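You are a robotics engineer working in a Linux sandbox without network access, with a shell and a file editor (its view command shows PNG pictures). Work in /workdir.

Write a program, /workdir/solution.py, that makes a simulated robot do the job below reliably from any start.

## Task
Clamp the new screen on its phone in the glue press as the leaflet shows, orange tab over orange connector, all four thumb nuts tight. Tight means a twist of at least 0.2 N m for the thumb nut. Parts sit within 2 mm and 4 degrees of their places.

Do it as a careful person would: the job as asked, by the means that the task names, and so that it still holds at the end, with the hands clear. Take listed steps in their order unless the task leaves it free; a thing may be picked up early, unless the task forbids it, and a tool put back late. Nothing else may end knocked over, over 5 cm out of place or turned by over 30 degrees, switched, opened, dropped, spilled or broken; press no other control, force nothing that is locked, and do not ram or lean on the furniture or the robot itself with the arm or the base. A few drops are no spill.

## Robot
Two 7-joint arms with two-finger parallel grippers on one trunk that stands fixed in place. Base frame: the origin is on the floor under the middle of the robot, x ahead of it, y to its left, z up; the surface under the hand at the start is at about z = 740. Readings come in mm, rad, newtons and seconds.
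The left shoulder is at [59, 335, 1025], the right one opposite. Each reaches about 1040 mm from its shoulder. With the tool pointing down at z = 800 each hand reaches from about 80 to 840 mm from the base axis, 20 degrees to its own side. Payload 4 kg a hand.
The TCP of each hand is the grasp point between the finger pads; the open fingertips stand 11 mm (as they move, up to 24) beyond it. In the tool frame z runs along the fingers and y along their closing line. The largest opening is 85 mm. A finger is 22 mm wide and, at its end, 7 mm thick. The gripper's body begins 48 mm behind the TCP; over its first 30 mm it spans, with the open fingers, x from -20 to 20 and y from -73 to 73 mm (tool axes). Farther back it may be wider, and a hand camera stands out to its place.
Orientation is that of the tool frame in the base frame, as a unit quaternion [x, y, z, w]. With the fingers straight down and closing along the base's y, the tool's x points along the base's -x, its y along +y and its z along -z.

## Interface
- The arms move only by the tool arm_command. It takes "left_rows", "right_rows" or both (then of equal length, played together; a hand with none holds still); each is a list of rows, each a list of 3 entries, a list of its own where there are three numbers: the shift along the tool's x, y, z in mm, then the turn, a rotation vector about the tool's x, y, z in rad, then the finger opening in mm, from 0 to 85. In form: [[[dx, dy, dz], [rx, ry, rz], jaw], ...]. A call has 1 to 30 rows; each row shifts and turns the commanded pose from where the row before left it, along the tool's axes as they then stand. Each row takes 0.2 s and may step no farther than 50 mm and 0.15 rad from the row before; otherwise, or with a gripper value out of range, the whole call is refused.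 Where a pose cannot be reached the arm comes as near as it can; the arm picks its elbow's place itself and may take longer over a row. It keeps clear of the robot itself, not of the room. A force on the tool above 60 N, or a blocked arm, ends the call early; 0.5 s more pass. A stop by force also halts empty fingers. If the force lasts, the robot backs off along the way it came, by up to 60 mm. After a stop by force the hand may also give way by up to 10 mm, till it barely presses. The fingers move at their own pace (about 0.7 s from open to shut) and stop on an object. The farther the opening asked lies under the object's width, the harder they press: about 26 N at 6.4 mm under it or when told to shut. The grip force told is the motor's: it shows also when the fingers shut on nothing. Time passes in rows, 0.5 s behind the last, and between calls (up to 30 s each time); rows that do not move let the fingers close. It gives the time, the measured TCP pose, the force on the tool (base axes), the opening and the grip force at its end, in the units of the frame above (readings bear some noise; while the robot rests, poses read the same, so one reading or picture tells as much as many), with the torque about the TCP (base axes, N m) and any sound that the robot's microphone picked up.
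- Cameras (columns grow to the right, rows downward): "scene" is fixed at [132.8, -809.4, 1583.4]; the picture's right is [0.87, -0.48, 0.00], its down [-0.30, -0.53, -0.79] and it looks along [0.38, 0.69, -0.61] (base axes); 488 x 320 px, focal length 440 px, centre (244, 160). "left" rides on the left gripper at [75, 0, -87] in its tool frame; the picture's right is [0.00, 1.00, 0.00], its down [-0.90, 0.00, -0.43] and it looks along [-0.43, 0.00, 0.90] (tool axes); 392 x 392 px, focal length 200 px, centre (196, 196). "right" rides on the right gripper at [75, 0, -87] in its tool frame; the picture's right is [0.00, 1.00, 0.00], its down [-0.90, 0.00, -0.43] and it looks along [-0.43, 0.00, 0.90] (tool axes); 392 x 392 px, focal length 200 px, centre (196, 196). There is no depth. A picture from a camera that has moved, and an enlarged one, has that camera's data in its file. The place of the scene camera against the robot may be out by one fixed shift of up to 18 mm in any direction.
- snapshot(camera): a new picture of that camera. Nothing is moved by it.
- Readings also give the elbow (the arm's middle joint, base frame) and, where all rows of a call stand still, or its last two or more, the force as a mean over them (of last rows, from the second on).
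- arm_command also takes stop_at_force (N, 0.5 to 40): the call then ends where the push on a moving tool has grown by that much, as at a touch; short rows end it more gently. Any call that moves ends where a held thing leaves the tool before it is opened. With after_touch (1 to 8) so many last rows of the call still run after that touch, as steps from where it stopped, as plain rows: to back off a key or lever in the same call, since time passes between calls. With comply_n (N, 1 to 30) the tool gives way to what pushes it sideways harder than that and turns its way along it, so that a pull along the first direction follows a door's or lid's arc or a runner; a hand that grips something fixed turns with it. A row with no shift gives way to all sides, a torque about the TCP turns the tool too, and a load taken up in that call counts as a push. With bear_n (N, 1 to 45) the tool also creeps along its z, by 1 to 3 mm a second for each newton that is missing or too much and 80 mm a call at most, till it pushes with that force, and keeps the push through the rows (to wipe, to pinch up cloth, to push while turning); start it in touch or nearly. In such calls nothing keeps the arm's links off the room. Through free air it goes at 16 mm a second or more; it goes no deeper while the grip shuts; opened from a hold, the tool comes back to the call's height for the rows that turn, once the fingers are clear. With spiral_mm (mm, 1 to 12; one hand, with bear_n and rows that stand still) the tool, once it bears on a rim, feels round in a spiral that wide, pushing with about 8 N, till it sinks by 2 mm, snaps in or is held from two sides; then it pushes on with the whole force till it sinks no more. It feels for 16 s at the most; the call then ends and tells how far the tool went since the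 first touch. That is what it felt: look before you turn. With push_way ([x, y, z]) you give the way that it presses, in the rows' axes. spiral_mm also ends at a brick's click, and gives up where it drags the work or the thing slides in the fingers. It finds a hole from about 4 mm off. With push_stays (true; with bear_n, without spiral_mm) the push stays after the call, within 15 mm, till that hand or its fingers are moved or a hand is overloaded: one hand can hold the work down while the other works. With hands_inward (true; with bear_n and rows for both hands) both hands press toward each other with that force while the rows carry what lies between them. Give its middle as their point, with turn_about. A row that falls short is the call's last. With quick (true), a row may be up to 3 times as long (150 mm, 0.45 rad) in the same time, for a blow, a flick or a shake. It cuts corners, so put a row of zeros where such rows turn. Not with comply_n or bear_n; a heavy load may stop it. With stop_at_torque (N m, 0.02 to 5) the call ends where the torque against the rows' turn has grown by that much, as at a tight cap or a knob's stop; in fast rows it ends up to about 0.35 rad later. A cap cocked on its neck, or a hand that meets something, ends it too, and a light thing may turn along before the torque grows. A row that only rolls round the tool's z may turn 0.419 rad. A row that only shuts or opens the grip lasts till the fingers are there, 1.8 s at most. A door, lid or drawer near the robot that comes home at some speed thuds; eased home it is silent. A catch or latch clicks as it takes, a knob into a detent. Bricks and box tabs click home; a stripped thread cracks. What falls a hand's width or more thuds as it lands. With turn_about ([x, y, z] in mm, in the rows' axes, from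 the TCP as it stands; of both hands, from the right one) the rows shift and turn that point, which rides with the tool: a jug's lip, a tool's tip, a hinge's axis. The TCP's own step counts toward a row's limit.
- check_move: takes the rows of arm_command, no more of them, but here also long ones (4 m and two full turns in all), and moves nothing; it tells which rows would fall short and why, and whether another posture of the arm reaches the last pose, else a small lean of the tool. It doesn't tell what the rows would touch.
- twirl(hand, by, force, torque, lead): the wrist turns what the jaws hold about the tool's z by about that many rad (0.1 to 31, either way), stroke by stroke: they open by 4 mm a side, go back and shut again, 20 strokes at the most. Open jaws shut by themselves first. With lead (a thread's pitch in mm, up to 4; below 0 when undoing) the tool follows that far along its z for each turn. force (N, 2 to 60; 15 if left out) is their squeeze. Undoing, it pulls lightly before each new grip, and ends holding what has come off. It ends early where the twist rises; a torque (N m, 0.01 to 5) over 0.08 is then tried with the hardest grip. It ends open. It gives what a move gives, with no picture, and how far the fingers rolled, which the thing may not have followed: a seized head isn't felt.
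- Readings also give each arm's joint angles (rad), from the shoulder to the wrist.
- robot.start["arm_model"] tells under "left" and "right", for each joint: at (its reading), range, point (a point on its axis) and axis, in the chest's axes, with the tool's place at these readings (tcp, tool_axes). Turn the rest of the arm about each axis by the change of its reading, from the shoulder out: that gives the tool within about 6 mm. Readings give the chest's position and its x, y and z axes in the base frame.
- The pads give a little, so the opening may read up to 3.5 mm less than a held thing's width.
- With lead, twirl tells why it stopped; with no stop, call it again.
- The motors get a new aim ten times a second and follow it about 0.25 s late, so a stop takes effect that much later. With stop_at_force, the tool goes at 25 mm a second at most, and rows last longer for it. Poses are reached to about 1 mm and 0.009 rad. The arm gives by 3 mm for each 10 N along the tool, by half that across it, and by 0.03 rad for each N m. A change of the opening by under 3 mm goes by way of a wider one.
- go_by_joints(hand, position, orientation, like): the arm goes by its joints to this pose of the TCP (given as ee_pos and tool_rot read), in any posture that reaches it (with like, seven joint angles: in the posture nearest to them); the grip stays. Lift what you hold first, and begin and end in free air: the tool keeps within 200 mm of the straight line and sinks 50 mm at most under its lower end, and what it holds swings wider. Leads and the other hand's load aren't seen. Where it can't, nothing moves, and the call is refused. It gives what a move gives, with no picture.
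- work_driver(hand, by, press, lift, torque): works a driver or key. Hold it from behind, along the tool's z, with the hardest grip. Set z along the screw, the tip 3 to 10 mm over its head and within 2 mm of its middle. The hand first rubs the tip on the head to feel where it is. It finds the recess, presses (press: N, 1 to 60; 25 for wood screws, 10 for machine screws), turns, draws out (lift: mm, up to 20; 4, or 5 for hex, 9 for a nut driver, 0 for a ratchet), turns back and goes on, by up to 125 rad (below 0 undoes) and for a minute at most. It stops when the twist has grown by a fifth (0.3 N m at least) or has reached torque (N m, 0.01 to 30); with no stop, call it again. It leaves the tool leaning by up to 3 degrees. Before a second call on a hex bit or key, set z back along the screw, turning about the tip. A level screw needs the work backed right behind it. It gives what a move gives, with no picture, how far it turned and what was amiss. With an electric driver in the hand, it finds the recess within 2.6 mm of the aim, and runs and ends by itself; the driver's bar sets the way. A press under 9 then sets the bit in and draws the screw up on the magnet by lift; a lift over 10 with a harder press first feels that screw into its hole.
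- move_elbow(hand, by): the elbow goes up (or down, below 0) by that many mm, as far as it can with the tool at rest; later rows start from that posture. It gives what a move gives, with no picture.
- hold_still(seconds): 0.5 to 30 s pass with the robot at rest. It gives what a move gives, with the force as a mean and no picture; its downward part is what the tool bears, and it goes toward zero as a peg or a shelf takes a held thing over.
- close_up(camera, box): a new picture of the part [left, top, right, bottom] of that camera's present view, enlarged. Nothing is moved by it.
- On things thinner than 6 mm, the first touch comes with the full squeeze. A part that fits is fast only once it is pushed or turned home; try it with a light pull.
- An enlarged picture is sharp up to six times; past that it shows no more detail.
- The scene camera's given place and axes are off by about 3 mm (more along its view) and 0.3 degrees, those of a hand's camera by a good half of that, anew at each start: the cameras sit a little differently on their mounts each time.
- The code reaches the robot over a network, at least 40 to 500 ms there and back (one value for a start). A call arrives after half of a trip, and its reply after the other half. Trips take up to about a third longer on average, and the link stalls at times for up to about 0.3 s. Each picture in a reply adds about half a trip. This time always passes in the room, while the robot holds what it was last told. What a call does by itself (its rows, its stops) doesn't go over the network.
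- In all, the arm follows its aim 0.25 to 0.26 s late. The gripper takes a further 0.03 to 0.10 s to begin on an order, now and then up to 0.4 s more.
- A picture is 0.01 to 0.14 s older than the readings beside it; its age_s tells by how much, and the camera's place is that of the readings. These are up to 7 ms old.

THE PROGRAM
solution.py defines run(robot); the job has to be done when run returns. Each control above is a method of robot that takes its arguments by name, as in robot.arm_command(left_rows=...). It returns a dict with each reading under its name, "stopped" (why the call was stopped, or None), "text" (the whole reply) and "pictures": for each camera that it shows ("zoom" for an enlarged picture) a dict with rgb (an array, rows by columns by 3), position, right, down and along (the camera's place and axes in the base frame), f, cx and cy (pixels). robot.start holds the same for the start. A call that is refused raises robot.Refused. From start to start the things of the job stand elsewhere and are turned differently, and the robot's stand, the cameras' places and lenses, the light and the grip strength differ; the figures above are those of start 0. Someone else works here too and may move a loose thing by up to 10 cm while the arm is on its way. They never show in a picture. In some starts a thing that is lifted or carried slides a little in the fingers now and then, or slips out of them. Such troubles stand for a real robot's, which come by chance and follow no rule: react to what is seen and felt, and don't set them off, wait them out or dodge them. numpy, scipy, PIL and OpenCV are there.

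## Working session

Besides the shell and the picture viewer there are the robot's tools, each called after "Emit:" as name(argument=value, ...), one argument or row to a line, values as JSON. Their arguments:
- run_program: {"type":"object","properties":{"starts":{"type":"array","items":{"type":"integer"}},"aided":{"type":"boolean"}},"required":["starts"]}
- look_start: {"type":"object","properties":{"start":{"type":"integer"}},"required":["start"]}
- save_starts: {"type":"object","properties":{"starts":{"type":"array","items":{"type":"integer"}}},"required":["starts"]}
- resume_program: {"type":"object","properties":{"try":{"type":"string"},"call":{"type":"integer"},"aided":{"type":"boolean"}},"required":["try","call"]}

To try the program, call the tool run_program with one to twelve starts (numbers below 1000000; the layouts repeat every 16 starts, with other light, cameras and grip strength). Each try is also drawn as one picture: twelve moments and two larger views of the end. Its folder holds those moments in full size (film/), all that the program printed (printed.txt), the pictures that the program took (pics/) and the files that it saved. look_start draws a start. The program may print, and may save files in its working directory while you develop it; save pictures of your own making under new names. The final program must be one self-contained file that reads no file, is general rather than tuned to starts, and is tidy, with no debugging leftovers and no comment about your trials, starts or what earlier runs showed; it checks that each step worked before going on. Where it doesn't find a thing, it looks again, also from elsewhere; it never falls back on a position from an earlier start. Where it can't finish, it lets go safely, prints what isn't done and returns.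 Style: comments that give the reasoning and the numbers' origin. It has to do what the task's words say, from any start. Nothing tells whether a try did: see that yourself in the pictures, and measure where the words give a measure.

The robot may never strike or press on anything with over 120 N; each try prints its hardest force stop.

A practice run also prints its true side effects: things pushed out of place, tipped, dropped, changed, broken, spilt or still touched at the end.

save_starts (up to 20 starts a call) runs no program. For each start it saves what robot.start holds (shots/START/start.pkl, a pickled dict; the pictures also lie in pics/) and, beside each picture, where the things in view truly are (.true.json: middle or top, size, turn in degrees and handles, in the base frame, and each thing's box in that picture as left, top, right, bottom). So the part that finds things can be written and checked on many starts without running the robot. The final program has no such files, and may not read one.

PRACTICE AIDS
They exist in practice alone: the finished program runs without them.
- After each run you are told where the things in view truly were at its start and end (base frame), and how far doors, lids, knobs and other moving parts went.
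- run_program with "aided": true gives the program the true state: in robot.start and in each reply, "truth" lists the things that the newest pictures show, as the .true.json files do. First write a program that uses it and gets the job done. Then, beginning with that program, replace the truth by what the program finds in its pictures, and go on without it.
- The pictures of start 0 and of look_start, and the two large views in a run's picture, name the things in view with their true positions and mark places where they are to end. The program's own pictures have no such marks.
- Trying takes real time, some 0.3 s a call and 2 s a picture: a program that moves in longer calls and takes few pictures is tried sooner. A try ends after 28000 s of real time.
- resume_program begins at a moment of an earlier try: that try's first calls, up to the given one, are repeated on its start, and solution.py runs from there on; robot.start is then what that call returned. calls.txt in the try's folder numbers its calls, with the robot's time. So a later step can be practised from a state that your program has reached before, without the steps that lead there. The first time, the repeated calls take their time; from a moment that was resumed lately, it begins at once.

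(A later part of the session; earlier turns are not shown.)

```bash
cd /workdir; cat dev/p4_plan.py
```

```text
# ------------------------------------------------------------------------------------------------
# What is known of the bench
# ------------------------------------------------------------------------------------------------

# Doubts about a pose, along and about the part's own axes.
ANY_POSE = (8, 8, 5, 0.1, 0.1, 0.1)
AT_REST = (8, 8, 0.02, 1e-4, 1e-4, 0.1)
PLACED = (2, 2, 0.7, 0.01, 0.01, 0.03)
SEEN, WELL_SEEN = 0.55, 0.7  # a part counts as seen where this share of its edges fits


class Bench:
    def __init__(self):
        self.table = 740.0  # roughly; a touch on the press tells it exactly
        self.press = self.board = None
        self.loose, self.placed = [], []
        self.room = self.bare = None  # maps: distance from tall things, and from all but bare bench

    @property
    def parts(self):
        return [part for part in (self.press, self.board) if part] + self.loose + self.placed

    @property
    def top(self):
        """The height of the highest thing that a hand has to pass over."""
        return max(part.top for part in self.parts)

    def on_press(self, height, stud=(0, 0)):
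        return self.press.pose @ level_pose(*stud, height)

    def place(self, part):
        self.loose.remove(part)
        self.placed.append(part)

    def layer(self, kind):
        return next((part for part in self.placed if part.kind is kind), None)

    def loose_parts(self, kind):
        parts = [part for part in self.loose if part.kind is kind]
        if not parts:
            raise Trouble(f'no {kind.name} is found')
        return parts

    def missing(self):
        """The kinds of which fewer parts are known than the job needs."""
        known = [part.true_kind for part in self.loose + self.placed]
        return [kind for kind, count in NEEDED.items() if known.count(kind) < count]

    def surface_under(self, kind, points):
        """The heights at which a kind of part is borne at these places."""
        heights = np.full(len(points), self.table)
        for below in (self.board, self.press, *self.placed):
            if below and not below.kind.round:
                # What is not yet in the phone lies on its rim.
                rise = MOULD_FLOOR if below.kind is MOULD else below.kind.size[2]
                if below is self.board and kind in (PHONE, SCREEN):
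                    rise = PEDESTAL_HEIGHT
                heights[below.beside(points)[0] < 0] = below.pose[2, 3] + rise
        return heights

    def resting(self, kind, flat):
        """How a part lies at this place: as low as all under it allows. So the mould may lie
        aslant, with one end on the parts board. The outermost 2 mm are too doubtful to count."""
        x, y = (0, 0) if kind.round else np.array(kind.size[:2]) / 2 - 2
        spots = filled(block((-x, x), (-y, y), (0, 0)), 4)
        heights = self.surface_under(kind, carry(flat, spots)) - flat[2, 3]
        if np.ptp(heights) == 0:
            return raised(flat, heights[0])
        along, across, z = linprog(UP, -(spots + UP), -heights, bounds=(None, None)).x
        return nudged(flat, (0, 0, z, across, -along, 0))

    def locate(self, kind, views, guess, reach, margin=0.08):
        """Fits a part's pose, and returns it with the share of edges that fit. The part is taken
        to rest on what is known, which is more exact, unless a free pose fits better by the margin."""
        if kind is ON_ITS_SIDE:  # so small an outline hardly shows its turn to the search
            turned = [level_pose(*guess[:3, 3], yaw) for yaw in np.arange(6) * np.pi / 6]
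            return best_of(fit(kind, views, self.resting(kind, pose), (*AT_REST[:5], 0.4), reach)
                           for pose in turned)
        # A round part's turn is free, so the grips tried can be parallel to the press's sides.
        flat = level_pose(*guess[:3, 3], yaw_of(self.press.pose if kind.round else guess))
        rest, rest_share = fit(kind, views, self.resting(kind, flat), AT_REST, reach)
        # The phone's rim confuses the screen's edges too much to tell its height.
        on_phone = kind is SCREEN and self.placed and apart(rest, self.press.pose) < 6
        if rest_share > 1 - margin or on_phone:
            return rest, rest_share
        free, free_share = fit(kind, views, flat if kind.round else guess, ANY_POSE, reach)
        better = free_share > rest_share + margin and not self.sunk(kind, free)
        return (free, free_share) if better else (rest, rest_share)

    def sunk(self, kind, pose):
        return Part(kind, pose).corners()[:, 2].min() < self.table - 3

    def find_press(self, views):
        for _, guess in search(PRESS, views, self.table + BASE_HEIGHT)[:3]:
            pose, share = fit(PRESS, views, guess, AT_REST, 5)
            if share > 0.1:
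                # The leaflet shows the orange ends at the right, which is towards -y.
                self.press = Part(PRESS, pose @ level_pose(yaw=np.pi * (pose[1, 0] > 0)))
                return

    def find_loose(self, views):
        """Looks for each part that isn't known, large ones first: the orange tab would pass for a
        buffer and the plate's knob for a nut, but they lie inside the outlines found before."""
        for score, guess in search(BOARD, views, self.table)[:1]:
            if score > 0.6:
                self.board = Part(BOARD, fit(BOARD, views, guess, AT_REST)[0])
        # Seen aslant, what stands high on the press would pass for a part that lies behind it.
        knobs = [Part(NUT, raised(part.pose, KNOB_TOP - NUT.size[2]))
                 for part in self.placed if part.kind is PLATE]
        for part, view in product(knobs + [part for part in self.placed if part.kind.round], views):
            view.hide(part.corners())
        for kind in dict.fromkeys(self.missing()):
            if kind.round and self.room is None:
                self.draw_maps(views)
            if kind.round and knobs:
                self.find_on_studs(kind, views)
            self.find(kind, views)
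        if self.room is None:
            self.draw_maps(views)

    def find_on_studs(self, kind, views):
        """Looks for buffers or nuts that have been left somewhere along a stud."""
        level = BUFFER_LEVEL if kind is BUFFER else NUT_LEVEL
        for stud in STUDS:
            seat = Part(kind, self.on_press(level, stud))
            if kind in self.missing() and not self.taken(kind, seat.pose):
                pose, share = best_of(
                    fit(kind, self.best_views(views, seat), self.on_press(height, stud),
                        (0.5, 0.5, 3, 0.01, 0.01, 0), 3)
                    for height in np.arange(level, STUD_HEIGHT + 3, 3))
                if share > SEEN:
                    self.loose.append(Part(kind, pose))
                    for view in views:
                        view.hide(self.loose[-1].corners())

    def find(self, kind, views):
        """Searches the bench, the rests on the parts board and the top of the press, where a part
        may have fallen. What fits in all views counts first; the height of the rest is in doubt."""
        heights = [self.table, self.table + PEDESTAL_HEIGHT][::-1 if kind in (PHONE, SCREEN) else 1]
        heights += list(self.surface_under(kind, self.press.pose[None, :3, 3]))
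        doubtful = []
        for shape, height in product([kind] + [ON_ITS_SIDE] * (kind is BUFFER), heights):
            for _, guess in search(shape, views, height) if kind in self.missing() else []:
                if kind in self.missing() and not self.taken(kind, guess):
                    best = self.best_views(views, Part(shape, guess))
                    pose, share = self.locate(shape, best, guess, 6, margin=0.4)
                    # A small part may lie on another loose one, but it doesn't float.
                    if kind.round and pose[2, 3] > self.surface_under(kind, pose[None, :3, 3]) + 15:
                        continue
                    if share > 0.8 and shape is kind:
                        self.add(Part(shape, pose))
                    elif share > 0.45:
                        doubtful.append((share, Part(shape, pose)))
        for _, part in sorted(doubtful, key=lambda candidate: -candidate[0]):
            self.add(part)

    def find_on_press(self, kind, views):
        """Searches close views of the press for a large part that has fallen there. It may lean
        on a stud or on the stack, but a pose at rest counts unless another fits clearly better."""
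        known = [part for part in self.loose + self.placed if part.kind is kind]
        if any(part in self.placed or not self.by_press(part.pose) for part in known):
            return
        fits = [self.locate(kind, views, part.pose, 6) for part in known]
        fits = [(pose, share + 0.08) for pose, share in fits]
        for view in views:
            places = search(kind, [view], self.on_press(STUD_HEIGHT / 2)[2, 3])
            for guess in [guess for _, guess in places if self.by_press(guess)][:2]:
                fits.append(fit(kind, views, search_aslant(kind, views, guess), ANY_POSE, 5))
        fits = [(pose, share) for pose, share in fits if share > 0.45 and not self.sunk(kind, pose)]
        if fits:
            self.loose = [part for part in self.loose if part not in known]
            self.loose.append(Part(kind, best_of(fits)[0]))

    def by_press(self, pose):
        """Whether a large part whose middle lies here may reach over the press."""
        return self.press.beside(pose[:3, 3])[0] < 50

    def add(self, part):
        if part.true_kind in self.missing() and not self.taken(part.true_kind, part.pose):
            self.loose.append(part)

    @staticmethod
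    def best_views(views, part):
        """The three views that show most of a part, from nearest."""
        def merit(view):
            shown = view.shows(view.project(part.corners())).mean()
            return shown - apart(view.pose, part.pose) / 1000

        return sorted(views, key=merit)[-3:]

    def taken(self, kind, pose):
        """Whether what seems a part at this pose is rather a piece of something known."""
        if kind.round and look_up(self.room, pose[:3, 3]) < -10:
            return True
        for other in self.loose + self.placed:
            if other.true_kind is kind or (other.kind is PLATE and kind is NUT):
                if apart(other.pose, pose) < 0.7 * kind.size[1]:
                    return True
            elif other.kind in (PHONE, SCREEN) and other.beside(pose[:3, 3])[0] < 3:
                if other in self.loose or (kind.round and other is self.placed[-1]):
                    return True
        return False

    def draw_maps(self, views):
        """All that is neither blue bench, dark floor nor a known part is taken to be tall: the
        wall, the leaflet on its stand, the rack, and whatever no view shows."""
        def distance_from(area):
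            return cv2.distanceTransform(1 - area.astype(np.uint8), cv2.DIST_L2, 3)

        rgb, points = top_view(views, self.table), map_points(self.table)
        lit = rgb.max(-1) > 0.25
        blue = likeness('blue', rgb) > 0.5
        strange = lit & ~blue | (rgb.max(-1) == 0)
        for part in self.parts:
            strange &= part.beside(points)[0] > 12
        tall = cv2.morphologyEx(strange.astype(np.uint8), cv2.MORPH_CLOSE, np.ones((5, 5)))
        tall |= small_patches(1 - tall, 8000)  # the blue and black things printed in the leaflet
        tall = cv2.morphologyEx(tall, cv2.MORPH_OPEN, np.ones((33, 33)))  # wider than a nut
        self.room = distance_from(tall) - distance_from(1 - tall)
        self.bare = distance_from(cv2.medianBlur((~(lit & blue)).astype(np.uint8), 5))

    def free_spot(self, kind):
        """A clear place in front of the robot, where both hands reach straight down."""
        spots = np.array(list(product(range(380, 640, 10), range(-200, 210, 10), [self.table])))
        gaps = np.min([part.beside(spots)[0] for part in self.parts] + [look_up(self.bare, spots)], 0)
        gaps = np.minimum(gaps, np.hypot(*kind.size[:2]) / 2 + 45)
        best = np.argmax(gaps - 0.02 * np.linalg.norm(spots - (540, 0, self.table), axis=1))
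        return level_pose(*spots[best], yaw_of(self.press.pose))

    def around(self, part, pose):
        """What a hand must keep off when it holds the part at this pose. The stack that the part
        lies flat on is no such thing: its layers are made to be gripped where they lie."""
        gaps = {other: other.beside(pose[:3, 3])[0] for other in self.parts if other is not part}
        return [other for other, gap in gaps.items()
                if gap < 100 and not (gap < 0 and other in self.placed and tilt_of(pose) < 0.05)]

    def crowding(self, points, obstacles):
        """The cost of having the hand's points where they are; infinite if they touch a thing."""
        gaps = np.array([part.clearance(points) for part in obstacles]
                        + [4 * (points[:, 2].min() - self.table + 2)])
        if gaps.min() < 1:
            return np.inf
        tall = look_up(self.room, points).min()
        return 0.08 * (np.maximum(6 - gaps, 0) ** 2).sum() + 0.05 * max(25 - tall, 0)


# ------------------------------------------------------------------------------------------------
# Choosing hand and grip. Costs only rank the choices; 1 is about as bad as a lean of 8 degrees.
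# ------------------------------------------------------------------------------------------------

FINGER_ROOM = 10.0  # the fingers come and go with 5 mm to spare on each side
WORKING_LEAN, MOST_LEAN = np.radians([20, 30])  # at the press, and to fetch a part from far out
FIRST_SWING = 0.7   # a nut is set on with room to turn it by twice this angle


@lru_cache(maxsize=None)
def holds(kind, most_lean):
    """The ways to grip a kind of part, as (cost, the tool's pose in the part's frame). The tool
    may lean about the line along which its fingers close, so that the pads stay upright."""
    by_middle = kind.round or kind is PLATE  # a round thing is gripped, from any side
    headings = np.arange(0, 2 * np.pi, np.pi / 12) if by_middle else (0, np.pi)
    leans = np.arange(0 if by_middle else -most_lean, most_lean + 0.01, np.radians(5))
    shifts = (0, -4, 4) if by_middle else (0, -10, 10, -20, 20)
    ways = []
    for heading, lean, shift, lift in product(headings, leans, shifts, (0, 1.2)[:2 - kind.round]):
        # The height sets the fingertips' lower corner at kind.tips.
        height = tip_reach(kind.grip) * np.cos(lean) + FINGER_HALF_WIDTH * abs(np.sin(lean))
        # A leaning pad meets the part nearer to that corner; half of this is made up for.
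        slant = (height - 5) * np.tan(lean) / 2
        if by_middle and abs(shift - slant) > 7:
            continue
        hold = tool_pose((shift + slant, 0, kind.tips + lift + height), 0, (0, lean, 0))
        cost = 7 * abs(lean) + abs(shift) * (0.12 if by_middle else 0.03) + lift
        ways.append((cost, level_pose(yaw=heading) @ hold))
    return ways


def awkwardness(arm, tool, slack=0):
    """The cost of a pose for an arm; infinite where the arm doesn't get there."""
    over_the_middle = -arm.side * tool[1, 3]
    short = arm.stretch(raised(tool, 15)) - (REACH - 3)  # each mm of it tips the tool by 0.2 degrees
    if short > slack or over_the_middle > 220 or not LEAST_ROLL <= arm.roll_at(tool) <= MOST_ROLL:
        return np.inf
    past_bounds = arm.past_bounds(tool)
    if past_bounds > 0:
        return np.inf
    inward = -tool[:2, 2] @ (tool[:2, 3] - arm.shoulder[:2]) / apart(tool, pose_of(arm.shoulder))
    # An inward lean swings the elbow out.
    return (0.002 * over_the_middle + 10 * max(inward, 0) + 0.4 * max(short, 0)
            + 0.04 * max(past_bounds + 25, 0))


def rolled(arm, pose, hold, roll):
    """A round part's pose, turned about the vertical so that the tool that holds it has this roll."""
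    turn = rotation((roll - arm.roll_at(pose @ hold)) * UP)
    return pose_of(pose[:3, 3], turn @ pose[:3, :3])


@dataclass
class Plan:
    cost: float
    arm: Arm
    part: Part
    hold: np.ndarray  # the tool's pose in the part's frame
    goal: np.ndarray  # the part's pose at the end


def best_plan(bench, arms, part, goal, start=None, obstacles=()):
    """The easiest way to bring a part to a goal with one grip, or None."""
    kind, options = part.kind, []
    start = part.pose if start is None else start
    onto_press = goal[2, 3] > bench.table + 1
    swing = FIRST_SWING if kind is NUT and onto_press else 0
    for arm, (cost, hold) in product(arms, holds(kind, WORKING_LEAN if onto_press else MOST_LEAN)):
        pick = start @ hold
        cost += awkwardness(arm, pick, slack=12)
        if cost == np.inf:
            continue
        if kind.round:  # with the camera on the far side, a lean is outward
            ends = [rolled(arm, goal, hold, np.pi + swing)]
            cost += np.inf if arm.stretch(rolled(arm, goal, hold, np.pi - swing) @ hold) > REACH else 0
        else:
            ends = [goal @ level_pose(yaw=yaw) for yaw in np.arange(0, 6, kind.period)]
        for end in ends:
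            rolls = arm.roll, arm.roll_at(pick), arm.roll_at(end @ hold)
            # The orange end is best seen from the camera's side, the tool's +x.
            seen_badly = kind in (PHONE, SCREEN) and hold[0, 0] < 0
            total = cost + awkwardness(arm, end @ hold) + 0.1 * abs(np.diff(rolls)).sum() + seen_badly
            options.append(Plan(total, arm, part, hold, end))

    # Clearance takes long to work out, so only for plans that can still win.
    points = hand_points(kind.grip + FINGER_ROOM, kind.grip)
    at_start, at_goal = [bench.around(part, pose) + list(obstacles) for pose in (start, goal)]
    if kind is SCREEN:  # where it lies on the phone, the fingertips have to stay over the rim
        at_start += [layer for layer in bench.placed if layer.kind is PHONE]
    best = None
    for plan in sorted(options, key=lambda plan: plan.cost):
        if plan.cost >= (best.cost if best else np.inf):
            break
        plan.cost += bench.crowding(carry(start @ plan.hold, points), at_start)
        if plan.cost < (best.cost if best else np.inf):
            plan.cost += bench.crowding(carry(plan.goal @ plan.hold, points), at_goal)
        if plan.cost < (best.cost if best else np.inf):
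            best = plan
    return best


def fingertip_at(arm, point, heading):
    """The tool's pose with its shut fingertips at a point, leaning as far as the reach asks."""
    tool = tool_pose(point + tip_reach(0) * UP, heading)
    for _ in range(2):
        tool = arm.within_reach(tool)
        tips = carry(tool, [(a * FINGER_HALF_WIDTH, b * FINGER_THICKNESS, tip_reach(0))
                            for a, b in QUADRANTS])
        tool = shifted(tool, point - (*tips[:, :2].mean(0), tips[:, 2].min()))
    return tool


def best_pull(bench, arm, part):
    """For a flat part that lies too far out to be gripped: how to draw it nearer with the shut
    fingertips behind one of its sides. Returns the arm, the tool's first pose and the way, or
    None."""
    length, width, _ = part.kind.size
    outline = filled(block((-length / 2, length / 2), (-width / 2, width / 2), (1.5, 1.5)), 4)
    others = [other for other in bench.parts if other is not part]
    spot, home = bench.free_spot(part.kind), pose_of(arm.shoulder)
    choices = []
    for side_middle in np.array([(length, 0, 0), (-length, 0, 0), (0, width, 0), (0, -width, 0)]) / 2:
        behind = carry(part.pose, side_middle)
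        out = (behind - part.pose[:3, 3]) * (1, 1, 0) / np.linalg.norm(side_middle)
        headings = yaw_of(part.pose) + np.arange(4) * np.pi / 2
        heading = min(headings, key=lambda h: abs(wrapped(h - arm.bearing(behind) - np.pi)))
        # The fingertips are 11 mm to their side, and come down with 6 mm to spare.
        first = fingertip_at(arm, behind + 17 * out + 2 * UP, heading)
        for way in range(0, 100, 6):
            moved = shifted(part.pose, -way * out)
            gain = apart(part.pose, home) - apart(moved, home)
            if (gain < 0 or min(other.clearance(carry(moved, outline)) for other in others) < 2 or
                    bench.crowding(carry(shifted(first, -way * out), hand_points(0, 0)), others) > 9):
                break
            if gain > 5:  # best is a place where it can be gripped, else the nearest
                plan = best_plan(bench, [arm], part, spot, start=moved)
                cost = plan.cost + way / 100 if plan else 100 - gain / 10
                choices.append((cost, arm, first, -(way + 6) * out))
    return min(choices, key=lambda choice: choice[0])[1:] if choices else None


def best_tip(bench, arms, buffer):
    """For a buffer on its side: how to push it over with the shut fingertips. They are held 13 mm
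    high, so that they meet its upper edge and are clear of it once it lies flat. Returns the arm,
    the tool's first pose and the way, or None."""
    others = [other for other in bench.parts if other is not buffer]
    choices = []
    for arm, sign, quarter in product(arms, (1, -1), range(4)):
        first = fingertip_at(arm, carry(buffer.pose, (-21 * sign, 0, 13)),
                             yaw_of(buffer.pose) + quarter * np.pi / 2)
        way = 26 * sign * buffer.pose[:3, 0]
        fallen = Part(BUFFER, buffer.pose @ level_pose(14 * sign, 0, 1.5))
        cost = awkwardness(arm, first, slack=30) + 0.1 * abs(arm.roll_at(first) - np.pi)
        cost += sum(bench.crowding(carry(tool, hand_points(0, 0)), others)
                    for tool in (first, shifted(first, way)))
        cost += 8 - min(other.clearance(fallen.corners()) for other in others)
        if cost < np.inf:
            choices.append((cost, arm, first, way))
    return min(choices, key=lambda choice: choice[0])[1:] if choices else None
```

```bash
cd /workdir; sed -n 1,400p dev/p5_job.py
```

```text
# ------------------------------------------------------------------------------------------------
# The job
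# ------------------------------------------------------------------------------------------------

FIRM, LIGHT = 9.0, 3.5  # the opening asked lies this far under a part's width: 26 N and about 10 N
# Torques in N m. The task asks for 0.2; a mean of three readings is good to about 0.03. The fingers
# slip over a nut's corners at 0.35 to 0.55, depending on their strength.
SNUG, ENOUGH, TIGHT = 0.12, 0.25, 0.29
# Where to try next, along and across the press, when a part doesn't go in.
RETRIES = [(0, 0), (0, 0), *np.multiply(QUADRANTS, 0.35), (0.7, 0), (-0.7, 0), (0, 0.7), (0, -0.7)]
COAXING_REACH = 14.0  # a screen that lies no farther than this from its place is pushed there


def in_place(pose, goal):
    """Stricter than the task's 2 mm and 4 degrees, as pictures err by some tenths of a millimetre."""
    off = change_between(goal, pose)
    return np.hypot(*off[:2]) < 1.7 and abs(off[2]) < 1.5 and np.linalg.norm(off[3:]) < 0.03


class Job:
    def __init__(self, robot):
        self.robot = robot
        self.arms = self.left, self.right = Arm(robot, 'left'), Arm(robot, 'right')
        self.bench = Bench()
        self.active = None  # the arm that is out over the bench
        self.carrying = None  # the plan for the part in its fingers
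        self.surveys = 0
        self.left.wall = wall_in([View(self.left.lens, self.left.camera, self.left.width)],
                                 self.bench.table)

    # ---- Getting about -------------------------------------------------------------------------

    def park(self, arm):
        """Up and in, before the arm's own shoulder: clear of the other arm's ground."""
        spot = (390, 370, 1000) if arm is self.left else (350, -480, 1000)
        if apart(arm.pose, pose_of(spot)) > 30:
            roll = np.clip(arm.roll, 1.0, 5.3)
            self.travel(arm, tool_pose(spot, arm.bearing(spot) + roll))

    def use(self, arm):
        if self.active is not arm:
            self.park(self.right if arm is self.left else self.left)
            self.active = arm

    def travel(self, arm, goal, hang=60.0):
        """Goes to a pose, or straight above it, at a height where all that hangs so far under the
        TCP clears the things on the bench."""
        height = (self.bench.top if self.bench.press else 900) + hang
        if not self.carrying:
            arm.unmirror()
        if arm.pose[2, 3] < height - 3:
            arm.rise(height - arm.pose[2, 3])
        arm.move(raised(goal, max(height - goal[2, 3], 0)))
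        if abs(arm.swivel()) > 0.7:  # an elbow that hangs far out would soon be low over the bench
            arm.raise_elbow()

    # ---- Looking the bench over ----------------------------------------------------------------

    def survey(self):
        """Pictures of the whole bench from 390 mm above it. Each new survey is made from other
        places, so that what was hidden or lay in a glare shows."""
        forward, aside = [(0, 0), (45, -60), (-70, 40)][self.surveys % 3]
        self.surveys += 1
        stations = [(self.left, 335), (self.left, 40), (self.right, -255)]
        views = []
        for arm, y in stations[::-1] if self.active is self.right else stations:
            self.use(arm)
            arm.jaw = 60.0
            self.travel(arm, tool_pose((590 + forward, y + aside, 1040), 1.5 * np.pi))
            # The upper half of the picture is free of fingers and looks nearly straight down.
            views += [arm.close_up((left, 0, left + 220, 220)) for left in (0, 172)]
        self.left.wall = max(self.left.wall, wall_in(views, self.bench.table))
        return views

    def press_views(self, arm, margin):
        """Close-ups of the press and a margin round it, from three sides and at three heights."""
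        self.use(arm)
        press, views = self.bench.press, []
        stands = [(1.2, 125, -25), (3.1, 110, 0), (5.0, 140, 25)]
        for roll, height, aside in stands[::-1] if arm.roll > np.pi else stands:
            spot = press.pose[:3, 3] + (height + margin / 2) * UP
            tool = arm.within_reach(tool_pose(spot, arm.bearing(spot) + roll))
            self.travel(arm, nudged(tool, (-45, aside, 0, 0, 0, 0)))
            views.append(arm.look(press.corners(margin)))
        return views

    def touch(self, arm, spot, heading):
        """The height of the surface at a spot, felt with shut fingers that start above it."""
        tool = fingertip_at(arm, spot, heading)
        if arm.feel(raised(tool, 5)):
            arm.rise(4)
        if not arm.touch_down(20):
            raise Trouble('the press is not where it was seen')
        return arm.lowest()

    def touch_press(self, arm):
        """The height of the press's base: a picture alone can't tell it from a shift of the
        camera along its view."""
        spot = self.bench.press.pose[:3, 3]
        heading = arm.bearing(spot) + arm.roll
        arm.jaw = 0.0
        self.travel(arm, fingertip_at(arm, spot, heading))
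        return self.touch(arm, spot, heading)

    def calibrate(self):
        """Finds how both cameras sit on their hands, and the press's exact place, from its rivets."""
        press = self.bench.press
        views = self.press_views(self.right, 5) + self.press_views(self.left, 5)
        height = self.touch_press(self.left)
        self.bench.table = height - BASE_HEIGHT
        guess = raised(press.pose, height - press.pose[2, 3])
        sightings = []
        for view in views:
            seen_at, _ = fit(PRESS, [view], guess, (3, 3, 3, 0.005, 0.005, 0.02), 5)
            sightings.append(sight(RIVET_EDGES, view, seen_at, 1.0))

        def misses(changes):
            for arm, change in zip(self.arms, changes[3:].reshape(2, 6)):
                arm.camera.mount = nudged(NOMINAL_MOUNT, change)
            press.pose = guess @ level_pose(changes[0], changes[1], 0, changes[2])
            return np.concatenate([sighting.misses(press.pose) for sighting in sightings])

        # The cameras are said to be off by some 2 mm and 0.2 degrees.
        spread = np.r_[5, 5, 0.03, np.tile([1.5, 1.5, 1.5, 0.004, 0.004, 0.004], 2)]
        left_over = misses(robust_solve(misses, spread, 0.25, np.zeros(15)))
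        if (abs(left_over) < 0.5).sum() < 0.4 * len(views) * len(RIVET_EDGES.points):
            raise Trouble('the rivets of the press are not seen well')

    def get_bearings(self):
        views = self.survey()
        self.bench.find_press(views)
        if not self.bench.press:
            raise Trouble('the press is not found')
        self.calibrate()
        self.bench.find_loose(views)

    def look_again(self):
        """Finds all loose parts anew, and looks closely at the press while its stack is open."""
        bench = self.bench
        bench.loose = []
        bench.find_loose(self.survey())
        if not bench.layer(PLATE):
            views = self.press_views(self.nearest_arm(bench.press.pose), 50)
            pad = bench.layer(PAD)
            if pad:  # nothing holds it yet, so what has fallen on it may have shifted it
                pose, share = fit(PAD, views, pad.pose, PLACED, 3)
                if share < SEEN or not in_place(pose, self.on_layer(SCREEN, PAD_LEVEL)):
                    bench.placed.remove(pad)
            for kind in (MOULD, PHONE, SCREEN, PAD, PLATE):
                bench.find_on_press(kind, views)

    # ---- Picking up ----------------------------------------------------------------------------

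    def pick(self, plan, goal):
        """Grips the plan's part after two looks at it. Returns the plan as it was carried out, or
        None if the first look shows that this hand can't bring it to the goal."""
        arm, part, bench = plan.arm, plan.part, self.bench
        kind = part.kind
        self.use(arm)
        arm.jaw = kind.grip + FINGER_ROOM
        self.travel(arm, part.pose @ plan.hold)
        views = [arm.look(part.corners(15))]
        part.pose, share = bench.locate(kind, views, part.pose, 8)
        if share < SEEN:
            raise Trouble(f'the {kind.name} is no longer where it was')
        plan = best_plan(bench, [arm], part, goal)
        if plan is None:
            return None
        if np.linalg.norm(change_between(arm.pose, part.pose @ plan.hold)[3:]) > 0.05:
            self.travel(arm, part.pose @ plan.hold)

        if arm.feel(part.pose @ level_pose(z=kind.size[2] + 4) @ plan.hold):
            raise Trouble(f'something is in the way to the {kind.name}')
        views.append(arm.look(part.corners(6)))
        before = part.pose
        part.pose, share = bench.locate(kind, views, before, 2.5)
        if fit(kind, views[-1:], part.pose, (0.3, 0.3, 0.3, 0.003, 0.003, 0.003), 1.5)[1] < SEEN:
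            raise Trouble(f'the {kind.name} has been moved')
        grip = part.pose @ plan.hold
        if arm.feel(grip, step=3, force=4):
            if arm.pose[2, 3] > grip[2, 3] + 2.5:
                raise Trouble(f'a finger has met something beside the {kind.name}')
            grip = raised(grip, arm.pose[2, 3] - grip[2, 3] + 1)
        arm.settle(grip, [(0, 0, 0)], 0.5 if kind is SCREEN else 0.8)
        if kind is SCREEN:  # fingers that shut at full pace ride up over so thin an edge
            arm.set_jaw(kind.grip + 2)
            arm.set_jaw(kind.grip - LIGHT)
        arm.set_jaw(kind.grip - FIRM)
        self.check_grip(arm, kind)
        plan.hold = inverse(part.pose) @ arm.pose
        self.carrying = plan
        return plan

    @staticmethod
    def check_grip(arm, kind):
        if not arm.grips(kind):
            raise Trouble(f'the {kind.name} is not in the fingers')

    # ---- Putting in place ----------------------------------------------------------------------

    def measure_hold(self, plan):
        """Looks how the part sits in the fingers."""
        arm, kind = plan.arm, plan.part.kind
        self.check_grip(arm, kind)
        view = arm.look(Part(kind, arm.pose @ inverse(plan.hold)).corners(5))
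        guess = view.tool @ inverse(plan.hold)
        # The pads fix it across them; it can slide along them and tip about the closing line.
        spread = ((2, 2, 1.5, 0.02, 0.02, 0.03) if kind.round or kind is PLATE else
                  (3, 0.7, 1.5, 0.005, 0.05, 0.01))
        pose, share = fit(kind, [view], guess, spread, 4)
        if share < SEEN:
            raise Trouble(f'the {kind.name} has slipped in the fingers')
        plan.hold = inverse(pose) @ view.tool

    def height_over_goal(self, plan):
        return (plan.arm.pose @ inverse(plan.hold))[2, 3] - plan.goal[2, 3]

    def line_up(self, plan, height, offset=(0, 0), tolerance=0.5):
        """Brings the held part to a height over its goal."""
        arm, kind = plan.arm, plan.part.kind
        tool = raised(plan.goal @ level_pose(*offset), height) @ plan.hold
        if arm.feel(tool):
            self.check_grip(arm, kind)
        ends = [(0, 0, 0)] if kind.round else [(-50, 0, 0), (50, 0, 0)]
        arm.settle(tool, carry(inverse(plan.hold), ends), tolerance)

    def bring_over(self, plan, entry):
        """Carries the part to just over the height at which it meets its guides. It is measured
        in the fingers after the way there, and again after the way down."""
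        arm, kind = plan.arm, plan.part.kind
        on_studs = kind in (PLATE, BUFFER, NUT) and apart(plan.part.pose, plan.goal) < 2
        if not on_studs:
            self.travel(arm, plan.goal @ plan.hold, hang=plan.hold[2, 3] + 14)
            self.measure_hold(plan)
            if arm.feel(raised(plan.goal, entry + 3) @ plan.hold):
                self.check_grip(arm, kind)
                raise Trouble(f'the {kind.name} has met something on its way down')
        self.measure_hold(plan)

    def lower(self, plan, entry):
        """Lowers the part until it rests at its goal. Where it catches, as on a guide, it is lifted
        just clear and lined up anew."""
        arm, kind = plan.arm, plan.part.kind
        for offset in RETRIES:
            self.line_up(plan, min(entry + 1.2, self.height_over_goal(plan)), offset)
            if not arm.touch_down(3.7):
                # It is in its guides now, where it may rub a little.
                arm.feel(raised(arm.aim, -self.height_over_goal(plan) - 3), step=1.5, force=6)
            self.check_grip(arm, kind)
            # A buffer has about 0.3 mm of play at the step where its stud's thread begins.
            if kind is BUFFER and entry and not self.is_down(plan):
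                arm.bear_down([np.zeros(6)] * 2, spiral_mm=2)
            if self.is_down(plan):
                return
            arm.feel(raised(arm.aim, 2))
            self.measure_hold(plan)
        raise Trouble(f'the {kind.name} does not go into its place')

    def is_down(self, plan):
        """A part that has slid up between the fingers is as low as it gets when they touch."""
        return min(self.height_over_goal(plan), plan.arm.lowest() - plan.goal[2, 3] + 0.8) < 1.5

    def let_go(self, plan):
        arm, kind = plan.arm, plan.part.kind
        plan.part.pose = arm.pose @ inverse(plan.hold)
        arm.set_jaw(kind.grip + FINGER_ROOM - 2)
        self.carrying = None
        arm.rise(kind.size[2] + 8)

    def lies_right(self, plan):
        """Looks at a part that has been let go."""
        part, kind = plan.part, plan.part.kind
        view = plan.arm.look(Part(kind, plan.goal).corners(6))
        pose, share = fit(kind, [view], plan.goal, PLACED, 3)
        if share < WELL_SEEN:
            raise Trouble(f'the {kind.name} is not seen in its place')
        part.pose = pose
        return in_place(pose, plan.goal)

    def nearest_arm(self, pose):
        return min(self.arms, key=lambda arm: apart(pose, pose_of(arm.shoulder)))

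    def push(self, part, stroke):
        """Pushes a part with the shut fingertips, as best_pull or best_tip have planned it."""
        if stroke is None:
            raise Trouble(f'the {part.kind.name} cannot be gripped where it lies')
        arm, first, way = stroke
        self.use(arm)
        arm.jaw = 0.0
        self.travel(arm, first)
        if arm.feel(first):
            raise Trouble(f'there is no room behind the {part.kind.name}')
        if arm.feel(shifted(first, way), step=3):
            raise Trouble(f'the {part.kind.name} does not give way')
        arm.move(shifted(arm.aim, -3 * way / np.linalg.norm(way)))
        return way / np.linalg.norm(way)

    def pull_nearer(self, part):
        flat = not part.kind.round and part.kind is not PLATE
        stroke = best_pull(self.bench, self.nearest_arm(part.pose), part) if flat else None
        direction = self.push(part, stroke)
        part.pose = shifted(part.pose, stroke[2] - 6 * direction)

    def tip_over(self, buffer):
        """Looks closely at what seems a buffer on its side, and pushes it over if it is one."""
        arm, spot = self.nearest_arm(buffer.pose), buffer.pose[:3, 3]
        self.use(arm)
        arm.jaw = 60.0
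        self.travel(arm, arm.allowed(tool_pose(spot, arm.bearing(spot) + np.pi)))
        views = [arm.look(buffer.corners(20))]
        pose, flat_share = self.bench.locate(BUFFER, views, buffer.pose, 8)
        buffer.pose, share = self.bench.locate(ON_ITS_SIDE, views, buffer.pose, 8)
        if share > max(flat_share, SEEN):
            direction = self.push(buffer, best_tip(self.bench, self.arms, buffer))
            pose = shifted(buffer.pose, 14 * direction)  # half its height and half its width
        buffer.kind, buffer.pose = BUFFER, pose

    def set_aside(self, part):
        """Moves a part towards a clear place from which either hand can take it."""
        spot = self.bench.free_spot(part.kind)
        plan = best_plan(self.bench, self.arms, part, spot)
        if plan is None:
            return self.pull_nearer(part)
        plan = self.pick(plan, spot)
        if plan:
            self.bring_over(plan, 0)
            self.lower(plan, 0)
            self.let_go(plan)
            self.lies_right(plan)  # here the look only serves to know its new place

    def take(self, kind, goal):
        """Grips the loose part of this kind that is easiest to bring to the goal."""
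        for part in self.bench.loose:
            if part.kind is ON_ITS_SIDE and kind is BUFFER:
                self.tip_over(part)
        for _ in range(6):
            parts = self.bench.loose_parts(kind)
            in_the_way = [part for part in parts if apart(part.pose, goal) < 20]
            parts = in_the_way or parts
            plans = [best_plan(self.bench, self.arms, part, goal) for part in parts]
            if not any(plans):
                self.set_aside(parts[0])
            elif self.pick(min(filter(None, plans), key=lambda plan: plan.cost), goal):
                return self.carrying
        raise Trouble(f'the {kind.name} cannot be brought to its place')

    def put(self, kind, goal, entry):
        """Puts a part at a goal, where it meets its guides at the height entry above it."""
        for _ in range(3):
            plan = self.take(kind, goal)
            self.bring_over(plan, entry)
            self.lower(plan, entry)
            self.let_go(plan)
            if self.lies_right(plan):
                return self.bench.place(plan.part)
        raise Trouble(f'the {kind.name} does not lie right')

    def put_screen(self):
        """The screen has half a millimetre to spare on each side. If it stays on the phone's rim,
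        too little of its edge stands out to grip it again, so it is coaxed in."""
        goal = self.on_layer(PHONE, SCREEN_LEVEL)
        screen = self.bench.loose_parts(SCREEN)[0]
        if screen.astray(goal) > COAXING_REACH:
            goal = self.lay_screen(goal)
        arm = self.nearest_arm(goal)
        self.use(arm)
        for depth in (0.2, 0.5, 0.8, 1.1, 1.1):
            astray = self.look_at_screen(arm, screen, goal)
            if self.seated(arm, goal):
                screen.pose = goal
                return self.bench.place(screen)
            self.coax_screen(arm, goal, astray, depth)
        raise Trouble('the screen does not drop into the phone')

    def lay_screen(self, goal):
        """Lets the screen go over the phone: the fingertips stop on the rim, so it drops the last
        2 mm. Returns the goal, as set right by a new look at the phone."""
        plan = self.take(SCREEN, goal)
        self.look_at_phone(plan)
        plan.goal = self.on_layer(PHONE, SCREEN_LEVEL)
        self.bring_over(plan, 14)  # there its edges are still seen apart from the phone's
        plan.arm.feel(raised(plan.goal, 4) @ plan.hold)
        plan.arm.touch_down(8)
        self.check_grip(plan.arm, SCREEN)
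        self.line_up(plan, self.height_over_goal(plan) + 0.4, tolerance=0.22)
        self.let_go(plan)
        return plan.goal

    def look_at_phone(self, plan):
        """The phone has some play in the mould, and may have shifted since it was last seen."""
        arm, phone = plan.arm, self.bench.layer(PHONE)
        beside = level_pose(-70 * np.sign(plan.hold[0, 0])) @ plan.hold
        self.travel(arm, plan.goal @ beside, hang=plan.hold[2, 3] + 14)
        view = arm.look(phone.corners())
        view.hide(Part(SCREEN, view.tool @ inverse(plan.hold)).corners(3))
        pose, share = fit(PHONE, [view], phone.pose, AT_REST, 3)
        # This look is from farther off than the first, so it counts only if it differs clearly.
        if share > SEEN and phone.astray(pose) > 0.4:
            phone.pose = pose
```

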